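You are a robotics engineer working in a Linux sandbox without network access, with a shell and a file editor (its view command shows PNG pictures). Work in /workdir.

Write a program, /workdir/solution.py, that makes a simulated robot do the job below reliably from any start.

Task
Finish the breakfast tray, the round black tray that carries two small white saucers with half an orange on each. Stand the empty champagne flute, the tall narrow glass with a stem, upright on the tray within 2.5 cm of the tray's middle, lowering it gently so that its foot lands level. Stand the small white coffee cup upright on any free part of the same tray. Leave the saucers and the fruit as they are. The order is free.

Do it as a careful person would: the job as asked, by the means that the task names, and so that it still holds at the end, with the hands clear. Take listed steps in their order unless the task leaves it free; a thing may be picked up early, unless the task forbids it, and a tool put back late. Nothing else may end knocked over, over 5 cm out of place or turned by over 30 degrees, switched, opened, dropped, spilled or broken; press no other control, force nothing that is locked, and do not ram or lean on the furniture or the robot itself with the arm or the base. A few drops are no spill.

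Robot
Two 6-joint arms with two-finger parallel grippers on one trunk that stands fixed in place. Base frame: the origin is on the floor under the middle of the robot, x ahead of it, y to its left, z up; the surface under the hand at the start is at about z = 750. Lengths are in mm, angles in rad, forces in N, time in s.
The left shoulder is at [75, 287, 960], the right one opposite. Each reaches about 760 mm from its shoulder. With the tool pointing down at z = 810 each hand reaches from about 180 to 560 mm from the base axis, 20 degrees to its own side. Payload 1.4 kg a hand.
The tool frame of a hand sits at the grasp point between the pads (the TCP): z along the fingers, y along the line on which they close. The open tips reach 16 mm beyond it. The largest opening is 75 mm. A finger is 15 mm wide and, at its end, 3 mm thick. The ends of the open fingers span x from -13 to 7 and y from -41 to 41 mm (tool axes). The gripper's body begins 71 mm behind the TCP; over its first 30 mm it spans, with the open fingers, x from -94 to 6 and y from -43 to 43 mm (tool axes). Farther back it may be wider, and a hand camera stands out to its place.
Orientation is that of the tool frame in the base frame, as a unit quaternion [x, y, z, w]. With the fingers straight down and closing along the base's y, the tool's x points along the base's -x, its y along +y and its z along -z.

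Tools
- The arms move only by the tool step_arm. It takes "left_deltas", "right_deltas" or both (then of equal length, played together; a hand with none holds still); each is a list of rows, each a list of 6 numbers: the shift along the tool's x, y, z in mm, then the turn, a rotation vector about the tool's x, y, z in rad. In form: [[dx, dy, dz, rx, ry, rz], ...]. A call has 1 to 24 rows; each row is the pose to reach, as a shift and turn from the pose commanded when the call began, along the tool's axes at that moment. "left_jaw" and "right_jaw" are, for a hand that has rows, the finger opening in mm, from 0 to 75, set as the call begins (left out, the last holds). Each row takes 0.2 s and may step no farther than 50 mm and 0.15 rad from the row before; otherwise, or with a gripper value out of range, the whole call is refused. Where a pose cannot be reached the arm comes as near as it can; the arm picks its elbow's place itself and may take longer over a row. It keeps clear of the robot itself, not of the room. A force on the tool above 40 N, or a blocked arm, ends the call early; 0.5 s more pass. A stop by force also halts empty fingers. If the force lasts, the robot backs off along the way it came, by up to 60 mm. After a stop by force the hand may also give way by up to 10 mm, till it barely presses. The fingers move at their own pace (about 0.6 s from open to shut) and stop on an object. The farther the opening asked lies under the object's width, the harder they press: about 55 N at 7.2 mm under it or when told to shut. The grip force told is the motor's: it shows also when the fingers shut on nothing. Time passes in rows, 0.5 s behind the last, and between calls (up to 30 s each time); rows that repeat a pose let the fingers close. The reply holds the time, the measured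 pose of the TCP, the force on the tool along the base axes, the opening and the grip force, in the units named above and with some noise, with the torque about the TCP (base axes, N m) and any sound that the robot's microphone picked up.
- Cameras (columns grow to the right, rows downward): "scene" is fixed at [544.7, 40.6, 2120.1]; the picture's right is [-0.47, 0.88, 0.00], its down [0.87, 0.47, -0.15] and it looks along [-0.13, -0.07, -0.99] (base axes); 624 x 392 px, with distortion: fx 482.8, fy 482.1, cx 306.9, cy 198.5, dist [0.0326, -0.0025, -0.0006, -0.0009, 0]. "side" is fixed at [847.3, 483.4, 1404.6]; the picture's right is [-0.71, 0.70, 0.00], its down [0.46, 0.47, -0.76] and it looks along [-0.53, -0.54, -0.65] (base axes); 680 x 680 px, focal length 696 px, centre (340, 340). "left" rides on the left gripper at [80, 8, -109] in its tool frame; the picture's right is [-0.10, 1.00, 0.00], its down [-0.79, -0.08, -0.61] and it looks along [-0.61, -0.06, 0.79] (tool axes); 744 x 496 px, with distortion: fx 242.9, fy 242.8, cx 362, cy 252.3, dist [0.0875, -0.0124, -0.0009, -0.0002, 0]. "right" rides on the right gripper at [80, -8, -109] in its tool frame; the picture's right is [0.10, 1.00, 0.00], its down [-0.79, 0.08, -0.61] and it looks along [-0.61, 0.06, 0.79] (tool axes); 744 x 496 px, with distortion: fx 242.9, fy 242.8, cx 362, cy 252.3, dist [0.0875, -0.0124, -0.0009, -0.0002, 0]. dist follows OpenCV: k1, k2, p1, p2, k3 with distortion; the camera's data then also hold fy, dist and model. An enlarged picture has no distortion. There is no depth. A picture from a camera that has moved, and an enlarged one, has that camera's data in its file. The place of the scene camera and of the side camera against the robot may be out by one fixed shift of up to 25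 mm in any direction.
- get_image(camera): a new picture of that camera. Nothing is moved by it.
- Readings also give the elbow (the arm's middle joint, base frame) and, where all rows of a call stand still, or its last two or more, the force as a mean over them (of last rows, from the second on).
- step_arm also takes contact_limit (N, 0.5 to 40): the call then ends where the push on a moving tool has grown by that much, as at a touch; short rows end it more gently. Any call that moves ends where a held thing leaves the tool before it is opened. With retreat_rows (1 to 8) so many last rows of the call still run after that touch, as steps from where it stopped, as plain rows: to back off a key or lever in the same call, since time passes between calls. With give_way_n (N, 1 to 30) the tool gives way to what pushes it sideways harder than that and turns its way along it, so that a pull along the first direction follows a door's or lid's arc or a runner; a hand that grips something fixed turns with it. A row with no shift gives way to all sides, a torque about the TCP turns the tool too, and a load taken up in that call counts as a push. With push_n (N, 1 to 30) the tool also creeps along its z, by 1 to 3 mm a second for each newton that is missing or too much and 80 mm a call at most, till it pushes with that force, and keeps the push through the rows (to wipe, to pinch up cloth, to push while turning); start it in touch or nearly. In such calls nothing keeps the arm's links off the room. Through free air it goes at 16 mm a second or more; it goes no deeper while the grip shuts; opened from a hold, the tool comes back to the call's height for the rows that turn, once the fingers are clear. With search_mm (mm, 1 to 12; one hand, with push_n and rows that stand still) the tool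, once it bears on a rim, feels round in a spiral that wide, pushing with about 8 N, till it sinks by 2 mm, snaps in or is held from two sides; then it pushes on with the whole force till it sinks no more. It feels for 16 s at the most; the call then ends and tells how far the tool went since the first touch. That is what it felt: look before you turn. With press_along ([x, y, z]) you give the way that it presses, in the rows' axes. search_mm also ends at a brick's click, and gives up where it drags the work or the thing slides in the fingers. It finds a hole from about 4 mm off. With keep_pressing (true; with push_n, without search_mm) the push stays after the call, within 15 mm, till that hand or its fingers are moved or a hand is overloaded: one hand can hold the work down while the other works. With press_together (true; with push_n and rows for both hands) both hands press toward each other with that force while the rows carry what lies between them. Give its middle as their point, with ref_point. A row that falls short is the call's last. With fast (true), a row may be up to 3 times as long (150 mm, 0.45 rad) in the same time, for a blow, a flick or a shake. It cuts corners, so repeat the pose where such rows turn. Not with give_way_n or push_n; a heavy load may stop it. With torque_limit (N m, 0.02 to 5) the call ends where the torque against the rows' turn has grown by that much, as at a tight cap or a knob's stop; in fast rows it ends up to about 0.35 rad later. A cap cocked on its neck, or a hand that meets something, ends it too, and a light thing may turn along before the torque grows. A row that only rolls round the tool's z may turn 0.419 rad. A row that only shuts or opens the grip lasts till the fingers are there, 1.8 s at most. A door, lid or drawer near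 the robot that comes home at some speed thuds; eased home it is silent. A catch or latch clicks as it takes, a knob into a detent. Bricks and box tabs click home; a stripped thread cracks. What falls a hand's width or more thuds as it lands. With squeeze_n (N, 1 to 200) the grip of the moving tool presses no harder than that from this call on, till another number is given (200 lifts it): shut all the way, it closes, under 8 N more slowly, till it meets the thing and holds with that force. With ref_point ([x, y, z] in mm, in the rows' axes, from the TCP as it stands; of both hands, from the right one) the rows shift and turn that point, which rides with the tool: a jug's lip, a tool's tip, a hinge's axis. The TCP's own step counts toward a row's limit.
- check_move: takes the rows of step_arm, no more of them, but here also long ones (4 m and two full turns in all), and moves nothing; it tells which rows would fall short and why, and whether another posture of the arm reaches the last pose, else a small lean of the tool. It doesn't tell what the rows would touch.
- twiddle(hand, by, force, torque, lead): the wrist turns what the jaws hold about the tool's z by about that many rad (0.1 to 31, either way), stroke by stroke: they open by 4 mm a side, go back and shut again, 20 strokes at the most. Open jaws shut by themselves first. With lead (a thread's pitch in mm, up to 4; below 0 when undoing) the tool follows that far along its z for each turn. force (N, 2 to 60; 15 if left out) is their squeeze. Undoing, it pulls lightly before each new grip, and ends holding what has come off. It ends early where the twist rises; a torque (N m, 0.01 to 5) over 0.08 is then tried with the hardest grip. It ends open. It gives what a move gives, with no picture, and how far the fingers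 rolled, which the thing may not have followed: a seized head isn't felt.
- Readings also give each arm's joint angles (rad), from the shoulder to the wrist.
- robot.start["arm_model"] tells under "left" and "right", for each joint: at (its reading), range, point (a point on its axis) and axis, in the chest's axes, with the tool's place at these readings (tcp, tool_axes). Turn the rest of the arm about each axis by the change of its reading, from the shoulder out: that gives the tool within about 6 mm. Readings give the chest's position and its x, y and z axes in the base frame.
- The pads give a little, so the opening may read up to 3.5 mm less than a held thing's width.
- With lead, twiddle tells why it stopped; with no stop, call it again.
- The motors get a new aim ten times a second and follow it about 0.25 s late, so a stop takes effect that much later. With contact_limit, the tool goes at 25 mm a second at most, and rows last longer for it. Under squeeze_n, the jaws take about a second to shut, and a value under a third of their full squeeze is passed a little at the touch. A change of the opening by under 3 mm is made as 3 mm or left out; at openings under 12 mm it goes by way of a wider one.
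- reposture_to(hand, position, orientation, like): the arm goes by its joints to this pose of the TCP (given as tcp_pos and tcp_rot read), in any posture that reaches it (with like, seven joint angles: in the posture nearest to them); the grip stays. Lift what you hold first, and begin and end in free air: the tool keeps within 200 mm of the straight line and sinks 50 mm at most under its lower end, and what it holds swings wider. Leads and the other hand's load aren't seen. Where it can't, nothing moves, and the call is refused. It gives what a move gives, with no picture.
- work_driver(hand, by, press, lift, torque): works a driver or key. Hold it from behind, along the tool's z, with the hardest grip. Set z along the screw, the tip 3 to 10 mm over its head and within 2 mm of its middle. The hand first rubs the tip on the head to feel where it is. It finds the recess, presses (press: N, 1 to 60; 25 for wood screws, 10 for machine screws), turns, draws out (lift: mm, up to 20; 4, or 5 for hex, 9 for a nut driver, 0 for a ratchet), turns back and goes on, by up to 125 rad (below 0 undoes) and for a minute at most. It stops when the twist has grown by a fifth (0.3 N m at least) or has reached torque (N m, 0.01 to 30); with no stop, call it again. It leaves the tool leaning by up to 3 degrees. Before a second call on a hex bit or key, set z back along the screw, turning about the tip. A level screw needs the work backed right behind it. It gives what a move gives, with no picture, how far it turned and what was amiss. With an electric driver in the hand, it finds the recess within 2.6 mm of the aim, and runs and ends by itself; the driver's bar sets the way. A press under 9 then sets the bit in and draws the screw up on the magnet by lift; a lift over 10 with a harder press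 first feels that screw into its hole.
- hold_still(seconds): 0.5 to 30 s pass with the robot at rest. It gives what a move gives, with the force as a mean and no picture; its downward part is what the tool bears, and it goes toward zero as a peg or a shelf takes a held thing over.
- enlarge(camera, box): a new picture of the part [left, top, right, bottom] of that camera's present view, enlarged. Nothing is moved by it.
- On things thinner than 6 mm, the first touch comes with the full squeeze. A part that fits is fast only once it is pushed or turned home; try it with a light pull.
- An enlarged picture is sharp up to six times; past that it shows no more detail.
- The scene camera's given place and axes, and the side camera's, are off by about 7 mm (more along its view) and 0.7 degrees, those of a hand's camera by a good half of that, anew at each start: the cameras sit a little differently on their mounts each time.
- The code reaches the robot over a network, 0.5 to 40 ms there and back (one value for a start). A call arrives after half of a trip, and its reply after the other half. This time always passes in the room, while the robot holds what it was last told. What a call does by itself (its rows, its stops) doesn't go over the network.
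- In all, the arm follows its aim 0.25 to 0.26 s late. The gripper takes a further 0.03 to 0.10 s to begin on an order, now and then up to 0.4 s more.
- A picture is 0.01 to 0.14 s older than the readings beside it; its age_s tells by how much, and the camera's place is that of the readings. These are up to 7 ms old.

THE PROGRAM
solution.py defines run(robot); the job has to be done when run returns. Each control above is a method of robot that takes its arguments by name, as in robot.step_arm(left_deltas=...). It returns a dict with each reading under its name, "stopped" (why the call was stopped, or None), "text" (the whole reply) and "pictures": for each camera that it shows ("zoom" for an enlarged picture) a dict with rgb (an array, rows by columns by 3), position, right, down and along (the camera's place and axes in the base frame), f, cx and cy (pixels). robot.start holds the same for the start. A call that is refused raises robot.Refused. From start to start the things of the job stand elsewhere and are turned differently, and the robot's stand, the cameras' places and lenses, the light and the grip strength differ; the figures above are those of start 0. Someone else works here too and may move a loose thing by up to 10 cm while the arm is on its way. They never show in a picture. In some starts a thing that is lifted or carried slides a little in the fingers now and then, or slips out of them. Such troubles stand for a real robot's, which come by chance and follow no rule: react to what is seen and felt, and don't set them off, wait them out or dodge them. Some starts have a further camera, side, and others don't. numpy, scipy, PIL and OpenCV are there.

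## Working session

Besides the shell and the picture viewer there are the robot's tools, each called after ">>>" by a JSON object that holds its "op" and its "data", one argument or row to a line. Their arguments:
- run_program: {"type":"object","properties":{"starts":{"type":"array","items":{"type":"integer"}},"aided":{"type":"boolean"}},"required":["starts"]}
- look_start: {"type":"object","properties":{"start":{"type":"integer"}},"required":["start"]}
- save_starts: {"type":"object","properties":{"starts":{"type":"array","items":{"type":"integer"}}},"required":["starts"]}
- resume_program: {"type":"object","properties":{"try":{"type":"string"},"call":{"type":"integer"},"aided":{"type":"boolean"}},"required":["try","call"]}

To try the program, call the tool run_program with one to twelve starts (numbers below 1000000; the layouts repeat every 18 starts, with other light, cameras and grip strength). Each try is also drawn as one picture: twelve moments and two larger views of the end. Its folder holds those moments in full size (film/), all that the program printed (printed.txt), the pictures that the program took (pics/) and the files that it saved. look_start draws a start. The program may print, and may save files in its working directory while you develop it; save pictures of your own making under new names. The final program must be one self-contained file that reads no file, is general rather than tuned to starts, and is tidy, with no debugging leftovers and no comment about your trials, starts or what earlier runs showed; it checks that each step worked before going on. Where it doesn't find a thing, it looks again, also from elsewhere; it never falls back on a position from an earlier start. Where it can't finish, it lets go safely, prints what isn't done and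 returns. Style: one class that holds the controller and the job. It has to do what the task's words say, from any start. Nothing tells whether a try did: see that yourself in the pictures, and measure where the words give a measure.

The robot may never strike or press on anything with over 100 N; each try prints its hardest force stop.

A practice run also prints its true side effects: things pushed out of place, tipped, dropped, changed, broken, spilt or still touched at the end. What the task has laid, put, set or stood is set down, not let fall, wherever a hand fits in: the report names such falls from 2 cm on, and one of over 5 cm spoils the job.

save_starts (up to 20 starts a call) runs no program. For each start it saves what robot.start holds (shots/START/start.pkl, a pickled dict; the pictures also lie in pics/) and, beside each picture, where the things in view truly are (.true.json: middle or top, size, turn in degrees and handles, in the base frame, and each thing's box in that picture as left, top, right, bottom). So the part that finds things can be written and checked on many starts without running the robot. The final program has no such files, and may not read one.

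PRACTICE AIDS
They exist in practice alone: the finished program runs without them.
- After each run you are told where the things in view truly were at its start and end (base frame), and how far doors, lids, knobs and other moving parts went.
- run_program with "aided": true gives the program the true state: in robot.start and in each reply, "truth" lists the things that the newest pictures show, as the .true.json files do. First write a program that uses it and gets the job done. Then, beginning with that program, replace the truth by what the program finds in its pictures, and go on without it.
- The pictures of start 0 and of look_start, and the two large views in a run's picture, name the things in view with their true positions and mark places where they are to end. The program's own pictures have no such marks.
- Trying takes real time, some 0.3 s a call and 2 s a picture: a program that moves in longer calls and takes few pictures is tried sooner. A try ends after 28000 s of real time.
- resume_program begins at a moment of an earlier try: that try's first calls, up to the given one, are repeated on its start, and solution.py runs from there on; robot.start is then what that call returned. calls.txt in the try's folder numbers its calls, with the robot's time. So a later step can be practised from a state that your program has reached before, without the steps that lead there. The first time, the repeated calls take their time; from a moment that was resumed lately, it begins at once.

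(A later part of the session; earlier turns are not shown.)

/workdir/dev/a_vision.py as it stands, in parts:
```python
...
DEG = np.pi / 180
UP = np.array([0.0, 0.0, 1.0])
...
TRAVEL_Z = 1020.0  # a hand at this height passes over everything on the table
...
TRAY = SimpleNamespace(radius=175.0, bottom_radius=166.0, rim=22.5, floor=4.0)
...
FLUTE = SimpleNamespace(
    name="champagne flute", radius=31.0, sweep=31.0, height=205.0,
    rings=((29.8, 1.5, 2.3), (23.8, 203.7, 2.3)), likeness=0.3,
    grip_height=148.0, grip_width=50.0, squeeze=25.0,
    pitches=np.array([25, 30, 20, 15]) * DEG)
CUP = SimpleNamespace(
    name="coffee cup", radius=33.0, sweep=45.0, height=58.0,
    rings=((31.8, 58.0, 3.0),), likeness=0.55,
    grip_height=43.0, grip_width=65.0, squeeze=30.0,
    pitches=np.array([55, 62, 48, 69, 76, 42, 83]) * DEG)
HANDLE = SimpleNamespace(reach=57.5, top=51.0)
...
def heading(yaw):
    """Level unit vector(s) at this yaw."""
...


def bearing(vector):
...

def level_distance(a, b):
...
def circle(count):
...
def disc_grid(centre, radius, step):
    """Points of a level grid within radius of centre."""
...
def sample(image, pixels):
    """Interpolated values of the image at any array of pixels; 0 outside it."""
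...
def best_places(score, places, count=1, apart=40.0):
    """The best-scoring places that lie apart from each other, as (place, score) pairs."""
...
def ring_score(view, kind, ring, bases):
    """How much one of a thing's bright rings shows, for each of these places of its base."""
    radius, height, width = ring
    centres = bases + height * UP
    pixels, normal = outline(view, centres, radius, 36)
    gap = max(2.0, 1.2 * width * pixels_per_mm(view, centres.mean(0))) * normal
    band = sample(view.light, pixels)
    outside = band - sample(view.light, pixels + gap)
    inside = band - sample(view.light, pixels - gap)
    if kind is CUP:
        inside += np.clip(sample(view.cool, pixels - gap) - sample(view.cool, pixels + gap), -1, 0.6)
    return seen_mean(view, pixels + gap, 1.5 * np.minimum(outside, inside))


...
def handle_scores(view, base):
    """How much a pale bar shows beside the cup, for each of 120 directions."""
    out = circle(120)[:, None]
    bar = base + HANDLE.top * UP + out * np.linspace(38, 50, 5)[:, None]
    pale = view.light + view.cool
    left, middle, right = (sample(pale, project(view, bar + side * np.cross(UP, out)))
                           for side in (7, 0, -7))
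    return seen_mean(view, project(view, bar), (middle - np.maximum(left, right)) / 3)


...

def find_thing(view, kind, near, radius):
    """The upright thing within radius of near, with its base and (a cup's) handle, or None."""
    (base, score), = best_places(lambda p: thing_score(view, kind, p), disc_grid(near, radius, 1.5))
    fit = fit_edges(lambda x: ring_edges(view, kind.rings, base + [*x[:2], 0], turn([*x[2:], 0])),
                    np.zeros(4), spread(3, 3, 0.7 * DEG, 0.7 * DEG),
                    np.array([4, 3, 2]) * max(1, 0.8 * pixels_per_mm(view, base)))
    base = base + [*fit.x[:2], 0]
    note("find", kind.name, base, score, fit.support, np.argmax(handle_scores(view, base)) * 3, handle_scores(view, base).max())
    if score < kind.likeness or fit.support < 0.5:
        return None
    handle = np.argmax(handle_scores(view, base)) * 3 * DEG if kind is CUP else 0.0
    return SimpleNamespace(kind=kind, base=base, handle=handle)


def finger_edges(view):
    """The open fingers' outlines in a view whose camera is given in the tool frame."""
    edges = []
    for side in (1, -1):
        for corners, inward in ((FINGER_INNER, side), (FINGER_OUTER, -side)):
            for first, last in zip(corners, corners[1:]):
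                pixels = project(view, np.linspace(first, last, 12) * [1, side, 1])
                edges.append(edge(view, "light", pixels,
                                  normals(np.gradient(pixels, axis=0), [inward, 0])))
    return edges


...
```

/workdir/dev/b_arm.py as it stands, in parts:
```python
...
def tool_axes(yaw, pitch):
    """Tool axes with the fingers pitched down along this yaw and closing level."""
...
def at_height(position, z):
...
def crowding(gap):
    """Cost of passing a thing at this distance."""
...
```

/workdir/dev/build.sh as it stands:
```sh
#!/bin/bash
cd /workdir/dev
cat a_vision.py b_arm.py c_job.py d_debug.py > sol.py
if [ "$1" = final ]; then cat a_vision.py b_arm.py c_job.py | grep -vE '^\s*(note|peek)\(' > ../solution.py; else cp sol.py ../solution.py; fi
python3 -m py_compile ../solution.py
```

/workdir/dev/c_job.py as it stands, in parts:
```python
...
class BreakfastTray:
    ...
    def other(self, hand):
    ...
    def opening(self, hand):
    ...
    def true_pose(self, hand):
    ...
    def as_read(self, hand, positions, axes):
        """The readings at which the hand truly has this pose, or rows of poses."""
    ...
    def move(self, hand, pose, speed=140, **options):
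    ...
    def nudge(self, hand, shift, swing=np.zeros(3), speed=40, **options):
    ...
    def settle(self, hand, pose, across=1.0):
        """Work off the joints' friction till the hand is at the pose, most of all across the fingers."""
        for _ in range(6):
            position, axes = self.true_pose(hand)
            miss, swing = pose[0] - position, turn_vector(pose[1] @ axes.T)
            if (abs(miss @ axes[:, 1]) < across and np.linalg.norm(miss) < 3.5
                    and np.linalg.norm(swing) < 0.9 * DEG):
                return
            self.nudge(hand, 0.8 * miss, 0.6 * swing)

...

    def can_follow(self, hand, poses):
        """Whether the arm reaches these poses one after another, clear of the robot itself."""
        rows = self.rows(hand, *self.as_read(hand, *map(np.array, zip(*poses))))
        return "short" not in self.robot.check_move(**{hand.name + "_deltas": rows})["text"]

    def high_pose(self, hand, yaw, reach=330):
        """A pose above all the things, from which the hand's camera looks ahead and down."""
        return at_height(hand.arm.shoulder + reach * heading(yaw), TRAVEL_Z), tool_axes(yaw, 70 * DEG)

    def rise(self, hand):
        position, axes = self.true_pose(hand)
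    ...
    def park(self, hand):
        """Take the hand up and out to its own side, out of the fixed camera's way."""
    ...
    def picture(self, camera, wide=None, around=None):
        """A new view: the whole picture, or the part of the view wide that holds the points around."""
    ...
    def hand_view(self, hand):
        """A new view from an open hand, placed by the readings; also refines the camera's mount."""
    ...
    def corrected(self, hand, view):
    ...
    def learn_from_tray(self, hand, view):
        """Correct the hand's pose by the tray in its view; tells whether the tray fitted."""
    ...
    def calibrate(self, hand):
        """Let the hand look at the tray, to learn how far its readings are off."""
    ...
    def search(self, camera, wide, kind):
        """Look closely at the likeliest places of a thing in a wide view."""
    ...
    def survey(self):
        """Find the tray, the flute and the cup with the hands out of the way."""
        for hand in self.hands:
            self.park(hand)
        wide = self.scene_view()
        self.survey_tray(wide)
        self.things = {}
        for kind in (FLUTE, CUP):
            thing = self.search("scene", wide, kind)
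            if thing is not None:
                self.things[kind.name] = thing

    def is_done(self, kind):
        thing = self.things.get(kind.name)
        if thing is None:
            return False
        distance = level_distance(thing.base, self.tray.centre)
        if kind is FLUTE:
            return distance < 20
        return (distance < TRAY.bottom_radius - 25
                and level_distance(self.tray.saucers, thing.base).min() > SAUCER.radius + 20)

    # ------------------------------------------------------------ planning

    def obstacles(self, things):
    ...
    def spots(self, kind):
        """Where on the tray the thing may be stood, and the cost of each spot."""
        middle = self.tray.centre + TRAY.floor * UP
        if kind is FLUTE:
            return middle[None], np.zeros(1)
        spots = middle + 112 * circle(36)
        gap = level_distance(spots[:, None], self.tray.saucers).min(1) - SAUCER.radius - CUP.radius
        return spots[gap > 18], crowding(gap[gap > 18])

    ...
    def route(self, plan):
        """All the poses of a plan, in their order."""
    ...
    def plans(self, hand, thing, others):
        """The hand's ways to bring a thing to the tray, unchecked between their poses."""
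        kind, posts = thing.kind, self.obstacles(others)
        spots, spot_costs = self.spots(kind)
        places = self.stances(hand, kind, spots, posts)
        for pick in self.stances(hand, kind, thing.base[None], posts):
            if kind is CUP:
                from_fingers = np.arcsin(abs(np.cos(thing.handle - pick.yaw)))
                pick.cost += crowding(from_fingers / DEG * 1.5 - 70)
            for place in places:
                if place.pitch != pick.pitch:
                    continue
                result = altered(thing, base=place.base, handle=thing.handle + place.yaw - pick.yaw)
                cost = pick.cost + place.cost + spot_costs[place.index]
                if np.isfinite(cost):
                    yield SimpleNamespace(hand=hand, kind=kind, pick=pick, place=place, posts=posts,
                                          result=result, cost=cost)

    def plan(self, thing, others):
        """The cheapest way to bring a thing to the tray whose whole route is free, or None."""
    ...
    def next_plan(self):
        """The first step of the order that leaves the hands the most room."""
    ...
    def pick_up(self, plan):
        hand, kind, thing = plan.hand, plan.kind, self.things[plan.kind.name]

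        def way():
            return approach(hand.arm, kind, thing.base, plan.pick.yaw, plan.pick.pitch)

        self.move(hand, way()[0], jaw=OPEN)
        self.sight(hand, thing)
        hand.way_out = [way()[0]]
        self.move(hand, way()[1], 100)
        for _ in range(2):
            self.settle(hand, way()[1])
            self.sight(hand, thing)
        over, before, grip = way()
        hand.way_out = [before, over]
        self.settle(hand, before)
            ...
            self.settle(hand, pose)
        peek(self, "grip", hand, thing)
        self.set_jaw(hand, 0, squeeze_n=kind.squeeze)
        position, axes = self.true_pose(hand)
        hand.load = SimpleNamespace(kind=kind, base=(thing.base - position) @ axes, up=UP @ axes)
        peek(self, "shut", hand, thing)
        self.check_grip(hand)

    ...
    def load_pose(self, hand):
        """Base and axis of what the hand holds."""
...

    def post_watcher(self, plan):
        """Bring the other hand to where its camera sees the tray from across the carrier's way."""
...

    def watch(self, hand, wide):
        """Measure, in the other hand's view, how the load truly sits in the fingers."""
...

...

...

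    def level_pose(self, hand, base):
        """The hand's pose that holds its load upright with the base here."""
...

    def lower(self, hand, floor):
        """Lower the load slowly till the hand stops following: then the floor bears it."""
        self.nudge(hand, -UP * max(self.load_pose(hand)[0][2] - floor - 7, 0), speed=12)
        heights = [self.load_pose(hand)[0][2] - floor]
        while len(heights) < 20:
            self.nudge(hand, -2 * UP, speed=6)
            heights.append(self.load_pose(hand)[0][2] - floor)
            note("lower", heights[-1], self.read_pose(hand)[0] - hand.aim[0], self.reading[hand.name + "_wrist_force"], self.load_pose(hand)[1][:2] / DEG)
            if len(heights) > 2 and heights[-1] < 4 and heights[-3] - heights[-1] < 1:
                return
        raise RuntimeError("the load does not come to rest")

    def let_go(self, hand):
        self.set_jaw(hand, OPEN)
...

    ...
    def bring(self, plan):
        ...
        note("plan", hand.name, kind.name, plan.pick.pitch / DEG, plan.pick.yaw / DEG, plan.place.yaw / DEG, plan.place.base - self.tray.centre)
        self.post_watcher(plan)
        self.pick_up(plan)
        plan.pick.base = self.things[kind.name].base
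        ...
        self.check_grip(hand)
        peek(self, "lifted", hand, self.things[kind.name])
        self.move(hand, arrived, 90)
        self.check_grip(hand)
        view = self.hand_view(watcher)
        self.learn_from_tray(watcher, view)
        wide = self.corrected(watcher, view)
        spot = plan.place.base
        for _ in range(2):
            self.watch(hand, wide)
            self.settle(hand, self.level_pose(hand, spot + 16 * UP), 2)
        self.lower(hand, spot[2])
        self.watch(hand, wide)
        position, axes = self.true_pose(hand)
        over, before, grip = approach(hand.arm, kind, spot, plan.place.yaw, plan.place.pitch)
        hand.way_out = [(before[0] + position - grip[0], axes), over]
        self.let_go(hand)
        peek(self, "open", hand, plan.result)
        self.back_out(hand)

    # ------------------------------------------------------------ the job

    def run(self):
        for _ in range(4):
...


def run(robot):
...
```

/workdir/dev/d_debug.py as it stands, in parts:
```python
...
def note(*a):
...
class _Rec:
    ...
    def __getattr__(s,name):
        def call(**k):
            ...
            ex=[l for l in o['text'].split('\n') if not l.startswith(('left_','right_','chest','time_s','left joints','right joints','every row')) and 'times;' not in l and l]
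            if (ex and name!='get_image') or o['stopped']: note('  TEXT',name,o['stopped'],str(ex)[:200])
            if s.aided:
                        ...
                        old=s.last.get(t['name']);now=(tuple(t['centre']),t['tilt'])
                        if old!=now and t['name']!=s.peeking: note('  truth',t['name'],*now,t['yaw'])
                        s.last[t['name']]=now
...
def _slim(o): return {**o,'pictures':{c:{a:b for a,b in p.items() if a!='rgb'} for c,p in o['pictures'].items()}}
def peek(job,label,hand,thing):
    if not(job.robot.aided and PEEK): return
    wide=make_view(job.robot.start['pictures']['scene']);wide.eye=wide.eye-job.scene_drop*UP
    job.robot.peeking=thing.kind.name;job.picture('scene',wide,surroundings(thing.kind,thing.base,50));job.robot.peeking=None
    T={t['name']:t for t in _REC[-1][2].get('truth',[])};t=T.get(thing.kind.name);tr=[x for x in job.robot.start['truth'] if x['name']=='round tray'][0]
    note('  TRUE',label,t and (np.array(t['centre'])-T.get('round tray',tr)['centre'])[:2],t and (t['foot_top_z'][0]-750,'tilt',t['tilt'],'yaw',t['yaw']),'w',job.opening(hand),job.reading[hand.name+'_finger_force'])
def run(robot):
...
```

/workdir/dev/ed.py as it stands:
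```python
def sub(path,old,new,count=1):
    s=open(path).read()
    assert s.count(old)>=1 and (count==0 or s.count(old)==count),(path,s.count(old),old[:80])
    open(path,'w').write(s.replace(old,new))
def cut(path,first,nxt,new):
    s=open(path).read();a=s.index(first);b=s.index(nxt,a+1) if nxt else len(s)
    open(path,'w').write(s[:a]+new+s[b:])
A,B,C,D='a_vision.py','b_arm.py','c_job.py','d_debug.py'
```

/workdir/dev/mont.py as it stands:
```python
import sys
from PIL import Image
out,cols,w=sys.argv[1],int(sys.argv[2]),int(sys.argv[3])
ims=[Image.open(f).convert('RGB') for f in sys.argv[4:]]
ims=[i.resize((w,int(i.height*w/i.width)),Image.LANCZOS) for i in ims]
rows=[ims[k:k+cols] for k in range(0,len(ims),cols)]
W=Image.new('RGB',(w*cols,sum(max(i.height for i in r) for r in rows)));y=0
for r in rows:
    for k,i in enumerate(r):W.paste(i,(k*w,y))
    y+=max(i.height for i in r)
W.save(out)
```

```bash
cd /workdir/runs/007_start0/pics; python3 /workdir/dev/mont.py /workdir/pics/m0.png 3 500 043_right.png 048_right.png 056_zoom.png 061_left.png 067_zoom.png 086_zoom.png ../../007_start2/pics/083_zoom.png ../../007_start1/pics/008_zoom.png 147_zoom.png
```

```text
(no output)
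```

View /workdir/pics/m0.png

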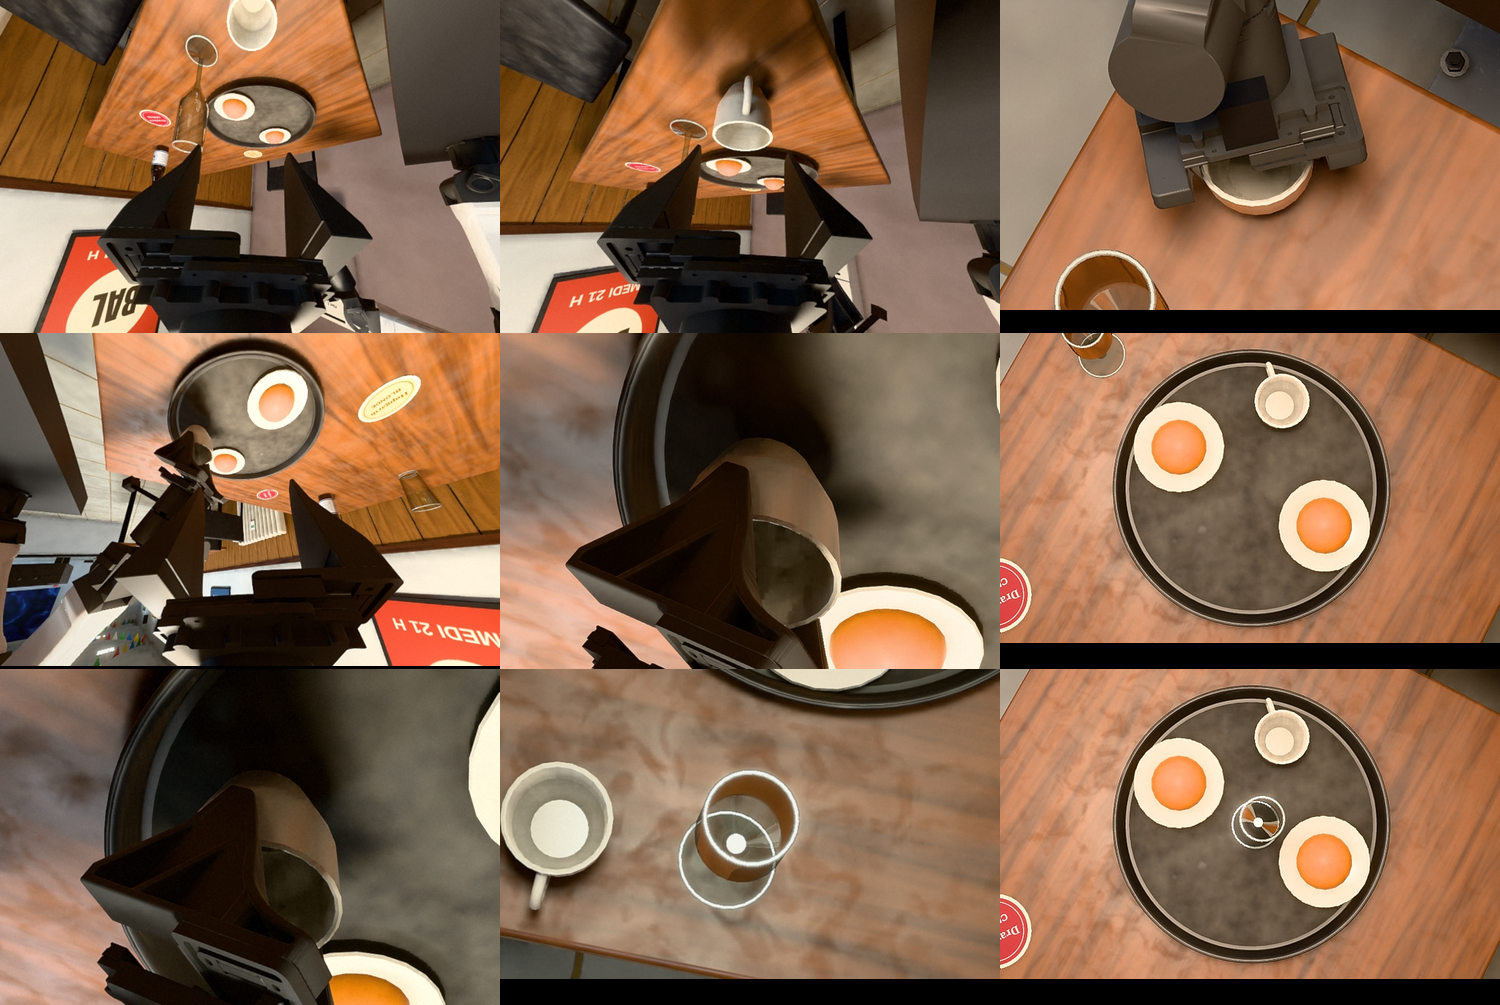

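```bash
cd /workdir/dev; cat > /tmp/e.py <<'E'
from ed import *
sub(A,"inside += np.clip(sample(view.cool, pixels - gap) - sample(view.cool, pixels + gap), -1, 0.6)","pale = view.light + view.cool\n        inside += np.clip(sample(pale, pixels - gap) - sample(pale, pixels + gap) - 0.5, -1, 0.6)")
cut(A,"def find_thing","def finger_edges",'''def find_thing(view, kind, near, radius):
    """The upright thing within radius of near, with its base and (a cup's) handle, or None."""
    low, high = kind.rings[0], kind.rings[-1]
    matches = []
    for base, score in best_places(lambda p: ring_score(view, kind, low, p), disc_grid(near, radius, 1), 3, 6):
        (top, top_score), = best_places(lambda p: ring_score(view, kind, high, p), disc_grid(base, 8, 1))
        matches.append((min(score, top_score), base))
    score, base = max(matches, key=lambda match: match[0])
    note("find", kind.name, base, score, np.argmax(handle_scores(view, base)) * 3, handle_scores(view, base).max())
    if score < kind.likeness:
        return None
    handle = np.argmax(handle_scores(view, base)) * 3 * DEG if kind is CUP else 0.0
    return SimpleNamespace(kind=kind, base=base, handle=handle)


''')
sub(A,"(top, top_score), =","(_, top_score), =")
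sub(A,"likeness=0.3,","likeness=0.35,")
sub(A,"likeness=0.55,","likeness=0.65,")
cut(C,"    def lower(","    def let_go",'''    def lower(self, hand, floor):
        """Lower the load slowly till the hand stops following: then the floor bears it."""
        self.nudge(hand, -UP * max(self.load_pose(hand)[0][2] - floor - 7, 5), speed=12)
        heights = [self.load_pose(hand)[0][2] - floor]
        while len(heights) < 4 or heights[-4] - heights[-1] > 2:
            if heights[-1] < -20:
                raise RuntimeError("the load does not come to rest")
            self.nudge(hand, -2.5 * UP, speed=6)
            heights.append(self.load_pose(hand)[0][2] - floor)
        note("lower", np.array(heights), self.reading[hand.name + "_wrist_force"])

''')
cut(C,"    def post_watcher(","    def watch(",'''    def post_watcher(self, hand):
        """Bring the other hand to look at the tray from across this one's way; gives its view."""
        watcher = self.other(hand)
        for swing, distance in ((90, 195), (75, 195), (60, 195), (60, 250), (45, 170)):
            yaw = bearing(self.tray.centre - hand.arm.shoulder) - watcher.side * swing * DEG
            pose = at_height(self.tray.centre - distance * heading(yaw), TRAVEL_Z), tool_axes(yaw, 62 * DEG)
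            if self.can_follow(watcher, [pose]):
                self.move(watcher, pose)
                view = self.hand_view(watcher)
                if self.learn_from_tray(watcher, view):
                    return self.corrected(watcher, view)
        raise RuntimeError("the other hand cannot watch the tray")

''')
sub(C,"        self.post_watcher(plan)\n",'''        if kind is FLUTE:
            self.post_watcher(hand)
            if not self.can_follow(hand, self.route(plan)[:6]):
                self.park(watcher)
        if hand.looked_from is None:
            self.calibrate(hand)
''')
cut(C,"        view = self.hand_view(watcher)\n        self.learn_from_tray(watcher, view)\n","        position, axes = self.true_pose(hand)\n        over, before",'''        spot = plan.place.base
        if kind is FLUTE:
            wide = self.post_watcher(hand)
            for _ in range(2):
                self.watch(hand, wide)
                self.settle(hand, self.level_pose(hand, spot + 16 * UP), 2)
        else:
            self.settle(hand, self.level_pose(hand, at_height(spot, self.load_pose(hand)[0][2] - 5)), 2)
        self.lower(hand, spot[2])
        peek(self, "down", hand, plan.result)
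''')
sub(C,'''        peek(self, "open", hand, plan.result)
''','''        peek(self, "open", hand, plan.result)
        self.park(watcher)
''')
sub(C,'''                for hand in self.hands:
                    if hand.looked_from is None:
                        self.calibrate(hand)
''','')
sub(C,"spots = middle + 112 * circle(36)","spots = middle + 102 * circle(36)")
sub(C,'''                cost = pick.cost + place.cost + spot_costs[place.index]
''','''                cost = pick.cost + place.cost + spot_costs[place.index] + 3 * crosses
                if kind is CUP:
                    tip = level_distance(place.base + HANDLE.reach * heading(result.handle), self.tray.centre)
                    cost += crowding(min(tip - FLUTE.radius, TRAY.radius + 10 - tip))
''')
sub(C,'''        spots, spot_costs = self.spots(kind)
''','''        crosses = hand.side * (thing.base - self.tray.centre)[1] < 0
        spots, spot_costs = self.spots(kind)
''')
sub(D,"if (ex and name!='get_image') or o['stopped']:","if (ex and name not in('get_image','check_move')) or o['stopped']:")
sub(D,"if old!=now and t['name']!=s.peeking: note","if old!=now: note")
E
PYTHONPATH=. python3 /tmp/e.py && ./build.sh; cat t6.py; cat > rep.py <<'E'
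import sys,glob,re
pat=sys.argv[2] if len(sys.argv)>2 else 'plan|PRINT|TEXT|TRUE (down|trouble)|Traceback'
for d in sorted(glob.glob(f'/workdir/runs/{sys.argv[1]}*'),key=lambda d:(d.split('_start')[0],int(d.split('start')[1]))):
    print('==',d.split('/')[-1])
    for l in open(d+'/log.txt'):
        if re.search(pat,l): print(l.rstrip().replace('champagne ','').replace('coffee ','').replace("'",'')[:170])
E
```

```text
import a_vision as A,pickle,time,sys
from a_vision import *
from lib import load
np.set_printoptions(precision=2,suppress=True,linewidth=170)
for i in range(40):
    s,th=load(i);T={t['name']:t for t in th};v=make_view(s['pictures']['scene']);t0=time.time()
    tr=find_tray(v,np.array([500,0,750.]),450,20)
    if tr is None: print(i,'no tray');continue
    v.eye[2]-=tr.rise;off=tr.centre-T['round tray']['centre'];o=[i,round(tr.rise),len(tr.saucers)]
    for k in(FLUTE,CUP):
        t=T[k.name];true=np.array(t['centre'])+off
        if k is CUP:true-=12.5*heading(t['yaw']*DEG)
        c=best_places(lambda p:thing_score(v,k,p),disc_grid(np.array([480,0,750.]),480,2.5),3)
        f=find_thing(v,k,c[0][0],10)
        o+=['|',*[int(x[1]*100) for x in c[:2]],''.join(str(int(level_distance(x[0],true)<12)) for x in c),round(level_distance(f.base,true)),round(f.support,2)]
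    print(*o,round((f.handle/DEG-t['yaw']+180)%360-180))
print(time.time()-t0)
```

>>> {"op": "run_program", "data": {
  "starts": [1,4,5,6,7,8,9,10],
  "aided": true
}}

```text
start 1: the program ran to its end; ended at 122 s after 103 calls; force stops 0; side effects: none; picture: runs/008_start1/film.png
truly, at the start (base frame, mm): champagne flute middle [444.0, -128.0, 852.0], turned -136.0 degrees; round tray middle [480.0, 150.0, 762.0], turned 180.0 degrees; coffee cup middle [336.0, -140.0, 779.0], turned -95.0 degrees; orange half middle [480.0, 45.0, 774.0], turned 180.0 degrees; saucer middle [480.0, 45.0, 756.0], turned 180.0 degrees; orange half middle [480.0, 255.0, 774.0], turned 180.0 degrees; saucer middle [480.0, 255.0, 756.0], turned 180.0 degrees
truly, at the end (base frame, mm): champagne flute middle [480.0, 152.0, 856.0], turned -124.0 degrees; round tray middle [480.0, 150.0, 762.0], turned 180.0 degrees; coffee cup middle [383.0, 128.0, 783.0], turned -123.0 degrees; orange half middle [480.0, 255.0, 774.0], turned 180.0 degrees; saucer middle [480.0, 255.0, 756.0], turned 180.0 degrees
The flute and the cup stand on the tray.

start 4: the program crashed; ended at 114 s after 106 calls; force stops 0; side effects: none; picture: runs/008_start4/film.png
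truly, at the start (base frame, mm): champagne flute middle [389.0, -207.0, 852.0], turned -18.0 degrees; round tray middle [480.0, 100.0, 762.0], turned 180.0 degrees; coffee cup middle [235.0, -26.0, 779.0], turned -75.0 degrees; orange half middle [480.0, 205.0, 774.0], turned 180.0 degrees; orange half middle [480.0, -5.0, 774.0], turned 180.0 degrees; saucer middle [480.0, 205.0, 756.0], turned 180.0 degrees; saucer middle [480.0, -5.0, 756.0], turned 180.0 degrees
truly, at the end (base frame, mm): champagne flute middle [389.0, -207.0, 852.0], turned -18.0 degrees; round tray middle [480.0, 100.0, 762.0], turned 180.0 degrees; coffee cup middle [380.0, 98.0, 783.0], turned -122.0 degrees; orange half middle [480.0, 205.0, 774.0], turned 180.0 degrees; orange half middle [480.0, -5.0, 774.0], turned 180.0 degrees; saucer middle [480.0, 205.0, 756.0], turned 180.0 degrees; saucer middle [480.0, -5.0, 756.0], turned 180.0 degrees; beer mat middle [683.0, 320.0, 751.0], turned -94.0 degrees
ach.
Setback: the right hand stopped: out of reach.
Traceback (most recent call last):
  File "solution.py", line 1028, in run
    self.bring(self.next_plan())
    ~~~~~~~~~~^^^^^^^^^^^^^^^^^^
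  File "solution.py", line 993, in bring
    self.pick_up(plan)
    ~~~~~~~~~~~~^^^^^^
  File "solution.py", line 891, in pick_up
    self.settle(hand, before)
    ~~~~~~~~~~~^^^^^^^^^^^^^^
  File "solution.py", line 599, in settle
    self.nudge(hand, 0.8 * miss, 0.6 * swing)
    ~~~~~~~~~~^^^^^^^^^^^^^^^^^^^^^^^^^^^^^^^
  File "solution.py", line 589, in nudge
    self.glide(hand, (hand.aim[0] + shift, turn(swing) @ hand.aim[1]), speed, **options)
    ~~~~~~~~~~^^^^^^^^^^^^^^^^^^^^^^^^^^^^^^^^^^^^^^^^^^^^^^^^^^^^^^^^^^^^^^^^^^^^^^^^^^
  File "solution.py", line 583, in glide
    self.play(hand, *between(hand.aim, aim, time * time * (3 - 2 * time)), **options)
    ~~~~~~~~~^^^^^^^^^^^^^^^^^^^^^^^^^^^^^^^^^^^^^^^^^^^^^^^^^^^^^^^^^^^^^^^^^^^^^^^^
  File "solution.py", line 574, in play
    raise RuntimeError(f"the {hand.name} hand stopped: "
RuntimeError: the right hand stopped: out of reach

During handling of the above exception, another exception occurred:

Traceback (most recent call last):
  File "solution.py", line 1073, in run
    try: BreakfastTray(_Rec(robot)).run()
         ~~~~~~~~~~~~~~~~~~~~~~~~~~~~~~^^
  File "solution.py", line 1035, in run
    self.back_out(hand)
    ~~~~~~~~~~~~~^^^^^^
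  File "solution.py", line 981, in back_out
    self.move(hand, hand.way_out[0], 50 if len(hand.way_out) > 1 else 100)
    ~~~~~~~~~^^^^^^^^^^^^^^^^^^^^^^^^^^^^^^^^^^^^^^^^^^^^^^^^^^^^^^^^^^^^^
  File "solution.py", line 586, in move
    self.glide(hand, self.as_read(hand, *pose), speed, **options)
    ~~~~~~~~~~^^^^^^^^^^^^^^^^^^^^^^^^^^^^^^^^^^^^^^^^^^^^^^^^^^^
  File "solution.py", line 583, in glide
    self.play(hand, *between(hand.aim, aim, time * time * (3 - 2 * time)), **options)
    ~~~~~~~~~^^^^^^^^^^^^^^^^^^^^^^^^^^^^^^^^^^^^^^^^^^^^^^^^^^^^^^^^^^^^^^^^^^^^^^^^
  File "solution.py", line 574, in play
    raise RuntimeError(f"the {hand.name} hand stopped: "
RuntimeError: the right hand stopped: out of reach

start 5: the program ran to its end; ended at 120 s after 97 calls; force stops 0; side effects: none; picture: runs/008_start5/film.png
truly, at the start (base frame, mm): champagne flute middle [579.0, -162.0, 852.0], turned -158.0 degrees; round tray middle [530.0, 100.0, 762.0], turned 180.0 degrees; coffee cup middle [416.0, -214.0, 779.0], turned -151.0 degrees; orange half middle [530.0, -5.0, 774.0], turned 180.0 degrees; saucer middle [530.0, -5.0, 756.0], turned 180.0 degrees; orange half middle [530.0, 205.0, 774.0], turned 180.0 degrees; saucer middle [530.0, 205.0, 756.0], turned 180.0 degrees
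truly, at the end (base frame, mm): champagne flute middle [531.0, 105.0, 856.0], turned -134.0 degrees; round tray middle [530.0, 100.0, 762.0], turned 180.0 degrees; coffee cup middle [425.0, 111.0, 783.0], turned -128.0 degrees
The flute and the cup stand on the tray.

start 6: the program ran to its end; ended at 149 s after 172 calls; force stops 0; side effects: none; picture: runs/008_start6/film.png
truly, at the start (base frame, mm): champagne flute middle [454.0, -235.0, 852.0], turned -36.0 degrees; round tray middle [530.0, 50.0, 762.0], turned 180.0 degrees; coffee cup middle [293.0, -225.0, 779.0], turned -161.0 degrees; orange half middle [530.0, 155.0, 774.0], turned 180.0 degrees; saucer middle [530.0, 155.0, 756.0], turned 180.0 degrees; orange half middle [530.0, -55.0, 774.0], turned 180.0 degrees; saucer middle [530.0, -55.0, 756.0], turned 180.0 degrees
truly, at the end (base frame, mm): champagne flute middle [533.0, 55.0, 856.0], turned -8.0 degrees; round tray middle [530.0, 50.0, 762.0], turned 180.0 degrees; coffee cup middle [425.0, 61.0, 783.0], turned -132.0 degrees
Setback: the right hand stopped: out of reach.
The flute and the cup stand on the tray.

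start 7: the program ran to its end; ended at 138 s after 113 calls; force stops 0; side effects: none; picture: runs/008_start7/film.png
truly, at the start (base frame, mm): champagne flute middle [525.0, -214.0, 852.0], turned -83.0 degrees; round tray middle [530.0, 100.0, 762.0], turned 180.0 degrees; coffee cup middle [355.0, -173.0, 779.0], turned 155.0 degrees; orange half middle [530.0, 205.0, 774.0], turned 180.0 degrees; saucer middle [530.0, 205.0, 756.0], turned 180.0 degrees; orange half middle [530.0, -5.0, 774.0], turned 180.0 degrees; saucer middle [530.0, -5.0, 756.0], turned 180.0 degrees
truly, at the end (base frame, mm): champagne flute middle [531.0, 106.0, 856.0], turned -55.0 degrees; round tray middle [530.0, 100.0, 762.0], turned 180.0 degrees; coffee cup middle [425.0, 111.0, 783.0], turned -133.0 degrees; orange half middle [530.0, 205.0, 774.0], turned 180.0 degrees
Setback: the coffee cup is not where it was seen.
The flute and the cup stand on the tray.

start 8: the program ran to its end; ended at 127 s after 105 calls; force stops 0; side effects: none; picture: runs/008_start8/film.png
truly, at the start (base frame, mm): champagne flute middle [617.0, -267.0, 852.0], turned 177.0 degrees; round tray middle [580.0, 50.0, 762.0], turned 180.0 degrees; coffee cup middle [455.0, -256.0, 779.0], turned 139.0 degrees; orange half middle [580.0, -55.0, 774.0], turned 180.0 degrees; saucer middle [580.0, -55.0, 756.0], turned 180.0 degrees; orange half middle [580.0, 155.0, 774.0], turned 180.0 degrees; saucer middle [580.0, 155.0, 756.0], turned 180.0 degrees
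truly, at the end (base frame, mm): champagne flute middle [582.0, 55.0, 856.0], turned -153.0 degrees; round tray middle [580.0, 50.0, 762.0], turned 180.0 degrees; coffee cup middle [471.0, 62.0, 783.0], turned -141.0 degrees
The flute and the cup stand on the tray.

start 9: the program ran to its end; ended at 139 s after 144 calls; force stops 0; side effects: none; picture: runs/008_start9/film.png
truly, at the start (base frame, mm): champagne flute middle [398.0, -185.0, 852.0], turned -16.0 degrees; round tray middle [530.0, 100.0, 762.0], turned 180.0 degrees; coffee cup middle [349.0, -100.0, 779.0], turned 180.0 degrees; orange half middle [530.0, 205.0, 774.0], turned 180.0 degrees; saucer middle [530.0, 205.0, 756.0], turned 180.0 degrees; orange half middle [530.0, -5.0, 774.0], turned 180.0 degrees; saucer middle [530.0, -5.0, 756.0], turned 180.0 degrees
truly, at the end (base frame, mm): champagne flute middle [530.0, 106.0, 856.0], turned -14.0 degrees; round tray middle [530.0, 100.0, 762.0], turned 180.0 degrees; coffee cup middle [430.0, 82.0, 783.0], turned -115.0 degrees; orange half middle [530.0, 205.0, 774.0], turned 180.0 degrees
Setback: the coffee cup is not where it was seen.
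The flute and the cup stand on the tray.

start 10: the program ran to its end; ended at 117 s after 99 calls; force stops 0; side effects: none; picture: runs/008_start10/film.png
truly, at the start (base frame, mm): champagne flute middle [593.0, -133.0, 852.0], turned -48.0 degrees; round tray middle [530.0, 100.0, 762.0], turned 180.0 degrees; coffee cup middle [378.0, -202.0, 779.0], turned 47.0 degrees; orange half middle [530.0, 205.0, 774.0], turned 180.0 degrees; saucer middle [530.0, 205.0, 756.0], turned 180.0 degrees; orange half middle [530.0, -5.0, 774.0], turned 180.0 degrees; saucer middle [530.0, -5.0, 756.0], turned 180.0 degrees
truly, at the end (base frame, mm): champagne flute middle [530.0, 107.0, 856.0], turned -25.0 degrees; round tray middle [530.0, 100.0, 762.0], turned 180.0 degrees; coffee cup middle [438.0, 110.0, 783.0], turned 60.0 degrees
The flute and the cup stand on the tray.
```

```bash
cd /workdir/dev; python3 rep.py 008; for s in 7 9; do echo; grep -B12 -m1 PRINT ../runs/008_start$s/log.txt | cut -c1-130; done
```

```text
== 008_start1
 12   8.2 plan right flute 25.00 34.13 46.77 [0. 0. 4.]
 54  55.4 TRUE down [0. 2.] (4.0, tilt, 0, yaw, -124.0) w 49.70 21.00
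 65  71.1 plan right cup 48.00 71.42 43.23 [-100.5 -17.7 4. ]
 94 107.9 TRUE down [-97. -22.] (3.0, tilt, 1, yaw, -123.0) w 66.40 27.10
103 119.6 PRINT The flute and the cup stand on the tray.
== 008_start4
 11   7.1 plan right cup 55.00 84.95 49.12 [-102. 0. 4.]
 21  27.7 TEXT step_arm None ["right hand out of reach, approached as far as the arm can: row 5 (row 5: the arm would meet the robots body; short by 4.0 mm and 0.0 rad)"]
 21  27.7 PRINT Setback: the right hand stopped: out of reach.
 43  37.2 plan right cup 48.00 94.95 49.12 [-102. 0. 4.]
 77  82.6 TRUE down [-100. -3.] (2.0, tilt, 2, yaw, -122.0) w 65.50 28.30
 87  94.2 plan right flute 25.00 -7.69 41.46 [0. 0. 4.]
105 113.1 TEXT step_arm None ["right hand out of reach, approached as far as the arm can: row 1 (row 1: the arm would meet the robots body; short by 3.0 mm and 0.017 rad)
105 113.1 PRINT Setback: the right hand stopped: out of reach.
106 113.8 TEXT step_arm None ["right hand out of reach, approached as far as the arm can: row 1 (row 1: the arm would meet the robots body; short by 4.0 mm and 0.017 rad)
106 113.8 Traceback (most recent call last): File "solution.py", line 1028, in run self.bring(self.next_plan()) ~~~~~~~~~~^^^^^^^^^^^^^^^^^^ File "solution.py", line 993,
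== 008_start5
 12   9.6 plan right cup 55.00 23.72 46.96 [-100.5 17.7 4. ]
 39  50.2 TRUE down [-105. 11.] (4.0, tilt, 0, yaw, -128.0) w 64.00 29.80
 49  62.0 plan right flute 25.00 14.62 39.25 [0. 0. 4.]
 87 102.0 TRUE down [0. 4.] (4.0, tilt, 1, yaw, -134.0) w 49.30 23.40
 97 117.7 PRINT The flute and the cup stand on the tray.
== 008_start6
 32   8.9 plan right cup 62.00 13.65 42.49 [-100.5 17.7 4. ]
 43  30.6 TEXT step_arm None ["right hand out of reach, approached as far as the arm can: row 2 (row 2: the arm would meet the robots body; short by 8.0 mm and 0.0 rad)"]
 43  30.6 PRINT Setback: the right hand stopped: out of reach.
 82  37.4 plan right cup 62.00 23.38 52.49 [-100.5 17.7 4. ]
107  75.3 TRUE down [-105. 11.] (4.0, tilt, 0, yaw, -132.0) w 64.40 29.70
117  87.0 plan right flute 25.00 6.67 34.56 [0. 0. 4.]
162 131.4 TRUE down [1. 5.] (4.0, tilt, 1, yaw, -8.0) w 49.50 21.50
172 147.0 PRINT The flute and the cup stand on the tray.
== 008_start7
 12   8.2 plan right cup 55.00 -6.41 58.83 [-100.5 17.7 4. ]
 19  26.0 PRINT Setback: the cup is not where it was seen.
 29  31.6 plan right cup 55.00 -11.29 58.83 [-100.5 17.7 4. ]
 53  66.9 TRUE down [-106. 12.] (4.0, tilt, 1, yaw, -133.0) w 65.50 27.80
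 63  78.8 plan right flute 25.00 11.72 40.86 [0. 0. 4.]
103 120.6 TRUE down [0. 5.] (4.0, tilt, 0, yaw, -55.0) w 50.50 23.10
113 136.3 PRINT The flute and the cup stand on the tray.
== 008_start8
 12   9.3 plan right cup 55.00 -27.50 58.31 [-100.5 17.7 4. ]
 42  51.8 TRUE down [-108. 14.] (3.0, tilt, 2, yaw, -135.0) w 65.80 27.70
 52  63.1 plan right flute 25.00 1.59 31.48 [0. 0. 4.]
 95 108.7 TRUE down [0. 5.] (4.0, tilt, 1, yaw, -153.0) w 48.90 22.10
105 124.6 PRINT The flute and the cup stand on the tray.
== 008_start9
 39   6.8 plan right flute 25.00 38.86 41.19 [0. 0. 4.]
 86  61.1 TRUE down [0. 6.] (4.0, tilt, 0, yaw, -13.0) w 50.50 20.10
 97  76.7 plan right cup 48.00 -5.38 38.54 [-102. 0. 4.]
102  87.5 PRINT Setback: the cup is not where it was seen.
109  93.6 plan right cup 48.00 -10.24 47.10 [-100.5 -17.7 4. ]
135 125.7 TRUE down [-100. -18.] (4.0, tilt, 1, yaw, -115.0) w 66.10 28.80
144 137.2 PRINT The flute and the cup stand on the tray.
== 008_start10
 12   8.7 plan right cup 55.00 33.14 46.12 [-102. 0. 4.]
 38  47.4 TRUE down [-92. 10.] (4.0, tilt, 0, yaw, 60.0) w 66.00 29.30
 48  59.0 plan right flute 25.00 15.98 39.21 [0. 0. 4.]
 89  99.8 TRUE down [-1. 6.] (4.0, tilt, 1, yaw, -25.0) w 49.80 23.00
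 99 115.4 PRINT The flute and the cup stand on the tray.

 12   8.2 order coffee cup 0.82 0.82
 12   8.2 plan right coffee cup 55.00 -6.41 58.83 [-100.5 17.7 4. ]
 14  19.9 mount right [ 5.6 1.7 -3.7] 0.82
 14  19.9 learn right [ 5.4 12.8 -2.4] [-0. 0.5 3. ] [] 165 0.96
 16  22.8 mount right [ 5.7 2. -4. ] 0.85
 16  22.8 learn right [-5.9 4.6 1.7] [0.3 0.2 0.5] [] 145 0.94
 16  22.8 sight coffee cup [-1. 0. 0.] 0.93
 16  22.8 learn right [ 0.7 -1.3 -2.3] [ 0.2 -0.1 0.2] [0.9 0.7] 120 0.71
 17  25.2 truth coffee cup (411.0, -183.0, 779.0) 0 156.00
 19  26.0 mount right [ 5.8 2. -3.7] 0.87
 19  26.0 learn right [2.7 0.1 1.4] [-0.1 0.1 -0.1] [] 101 0.76
 19  26.0 sight coffee cup [0. 6. 0.] 0.12
 19  26.0 PRINT Setback: the coffee cup is not where it was seen.

 96  76.7 find coffee cup [ 339. -107.5 750. ] 1.00 177 1.00
 97  76.7 order coffee cup 1.99 1.99
 97  76.7 plan right coffee cup 48.00 -5.38 38.54 [-102. 0. 4.]
 99  84.3 mount right [-3.3 3.2 4.7] 0.92
 99  84.3 learn right [ 3.5 -5.6 2.1] [ 0.6 -0.1 -0.1] [] 150 0.91
 99  84.3 sight coffee cup [-3. 2. 0.] 0.97
 99  84.3 learn right [ 0.1 -1.1 -1.8] [ 0.2 -0.2 0.1] [1. 0.3] 98 0.74
100  86.7 truth coffee cup (351.0, -162.0, 779.0) 0 -173.00
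101  87.5 truth coffee cup (352.0, -193.0, 779.0) 0 -172.00
102  87.5 mount right [-3.4 3.3 4.5] 0.92
102  87.5 learn right [2.1 0.6 0.9] [-0.1 0.4 -0. ] [] 119 0.80
102  87.5 sight coffee cup [-1. 13. 0.] -0.01
102  87.5 PRINT Setback: the coffee cup is not where it was seen.
```

```bash
cd /workdir/dev; cat > /tmp/e.py <<'E'
from ed import *
cut(C,"    def can_follow(","    def high_pose",'''    def can_follow(self, hand, poses):
        """Whether the arm reaches these poses one after another, well clear of the robot itself."""
        positions, axes = self.as_read(hand, *map(np.array, zip(*poses)))
        for margin in ((-14, 0, -12), (0, 0, 0)):
            rows = self.rows(hand, positions + margin, axes)
            if "short" in self.robot.check_move(**{hand.name + "_deltas": rows})["text"]:
                return False
        return True

''')
sub(C,'''        if hand.looked_from is None:
            self.calibrate(hand)
''','')
sub(C,'''                self.bring(self.next_plan())
''','''                for hand in self.hands:
                    if hand.looked_from is None:
                        self.calibrate(hand)
                        self.park(hand)
                self.bring(self.next_plan())
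''')
sub(C,'''        peek(self, "lifted", hand, self.things[kind.name])
''','''        peek(self, "lifted", hand, self.things[kind.name])
        note("own", self.picture(hand.name).focal)
''')
sub(C,'''        spot = plan.place.base
''','''        spot = plan.place.base
        peek(self, "arrived", hand, plan.result)
''')
sub(C,'        peek(self, "grip", hand, thing)\n','')
sub(C,'        peek(self, "shut", hand, thing)\n','')
sub(C,'        peek(self, "open", hand, plan.result)\n','')
cut(D,"def peek(","def run(",'''def peek(job,label,hand,thing):
    if not(job.robot.aided and PEEK): return
    c,tilt=job.robot.last[thing.kind.name];tr=job.robot.last['round tray'][0]
    b,u=job.load_pose(hand) if hand.load else (0*UP,UP)
    note('  TRUE',label,(np.array(c)-tr)[:2],'z',c[2]-thing.kind.height/2-750,'est',b[2]-750,'tilt',tilt,'est',np.arccos(u[2])/DEG,'w',job.opening(hand),job.reading[hand.name+'_finger_force'])
''')
E
PYTHONPATH=. python3 /tmp/e.py && ./build.sh
```

```text
(no output)
```

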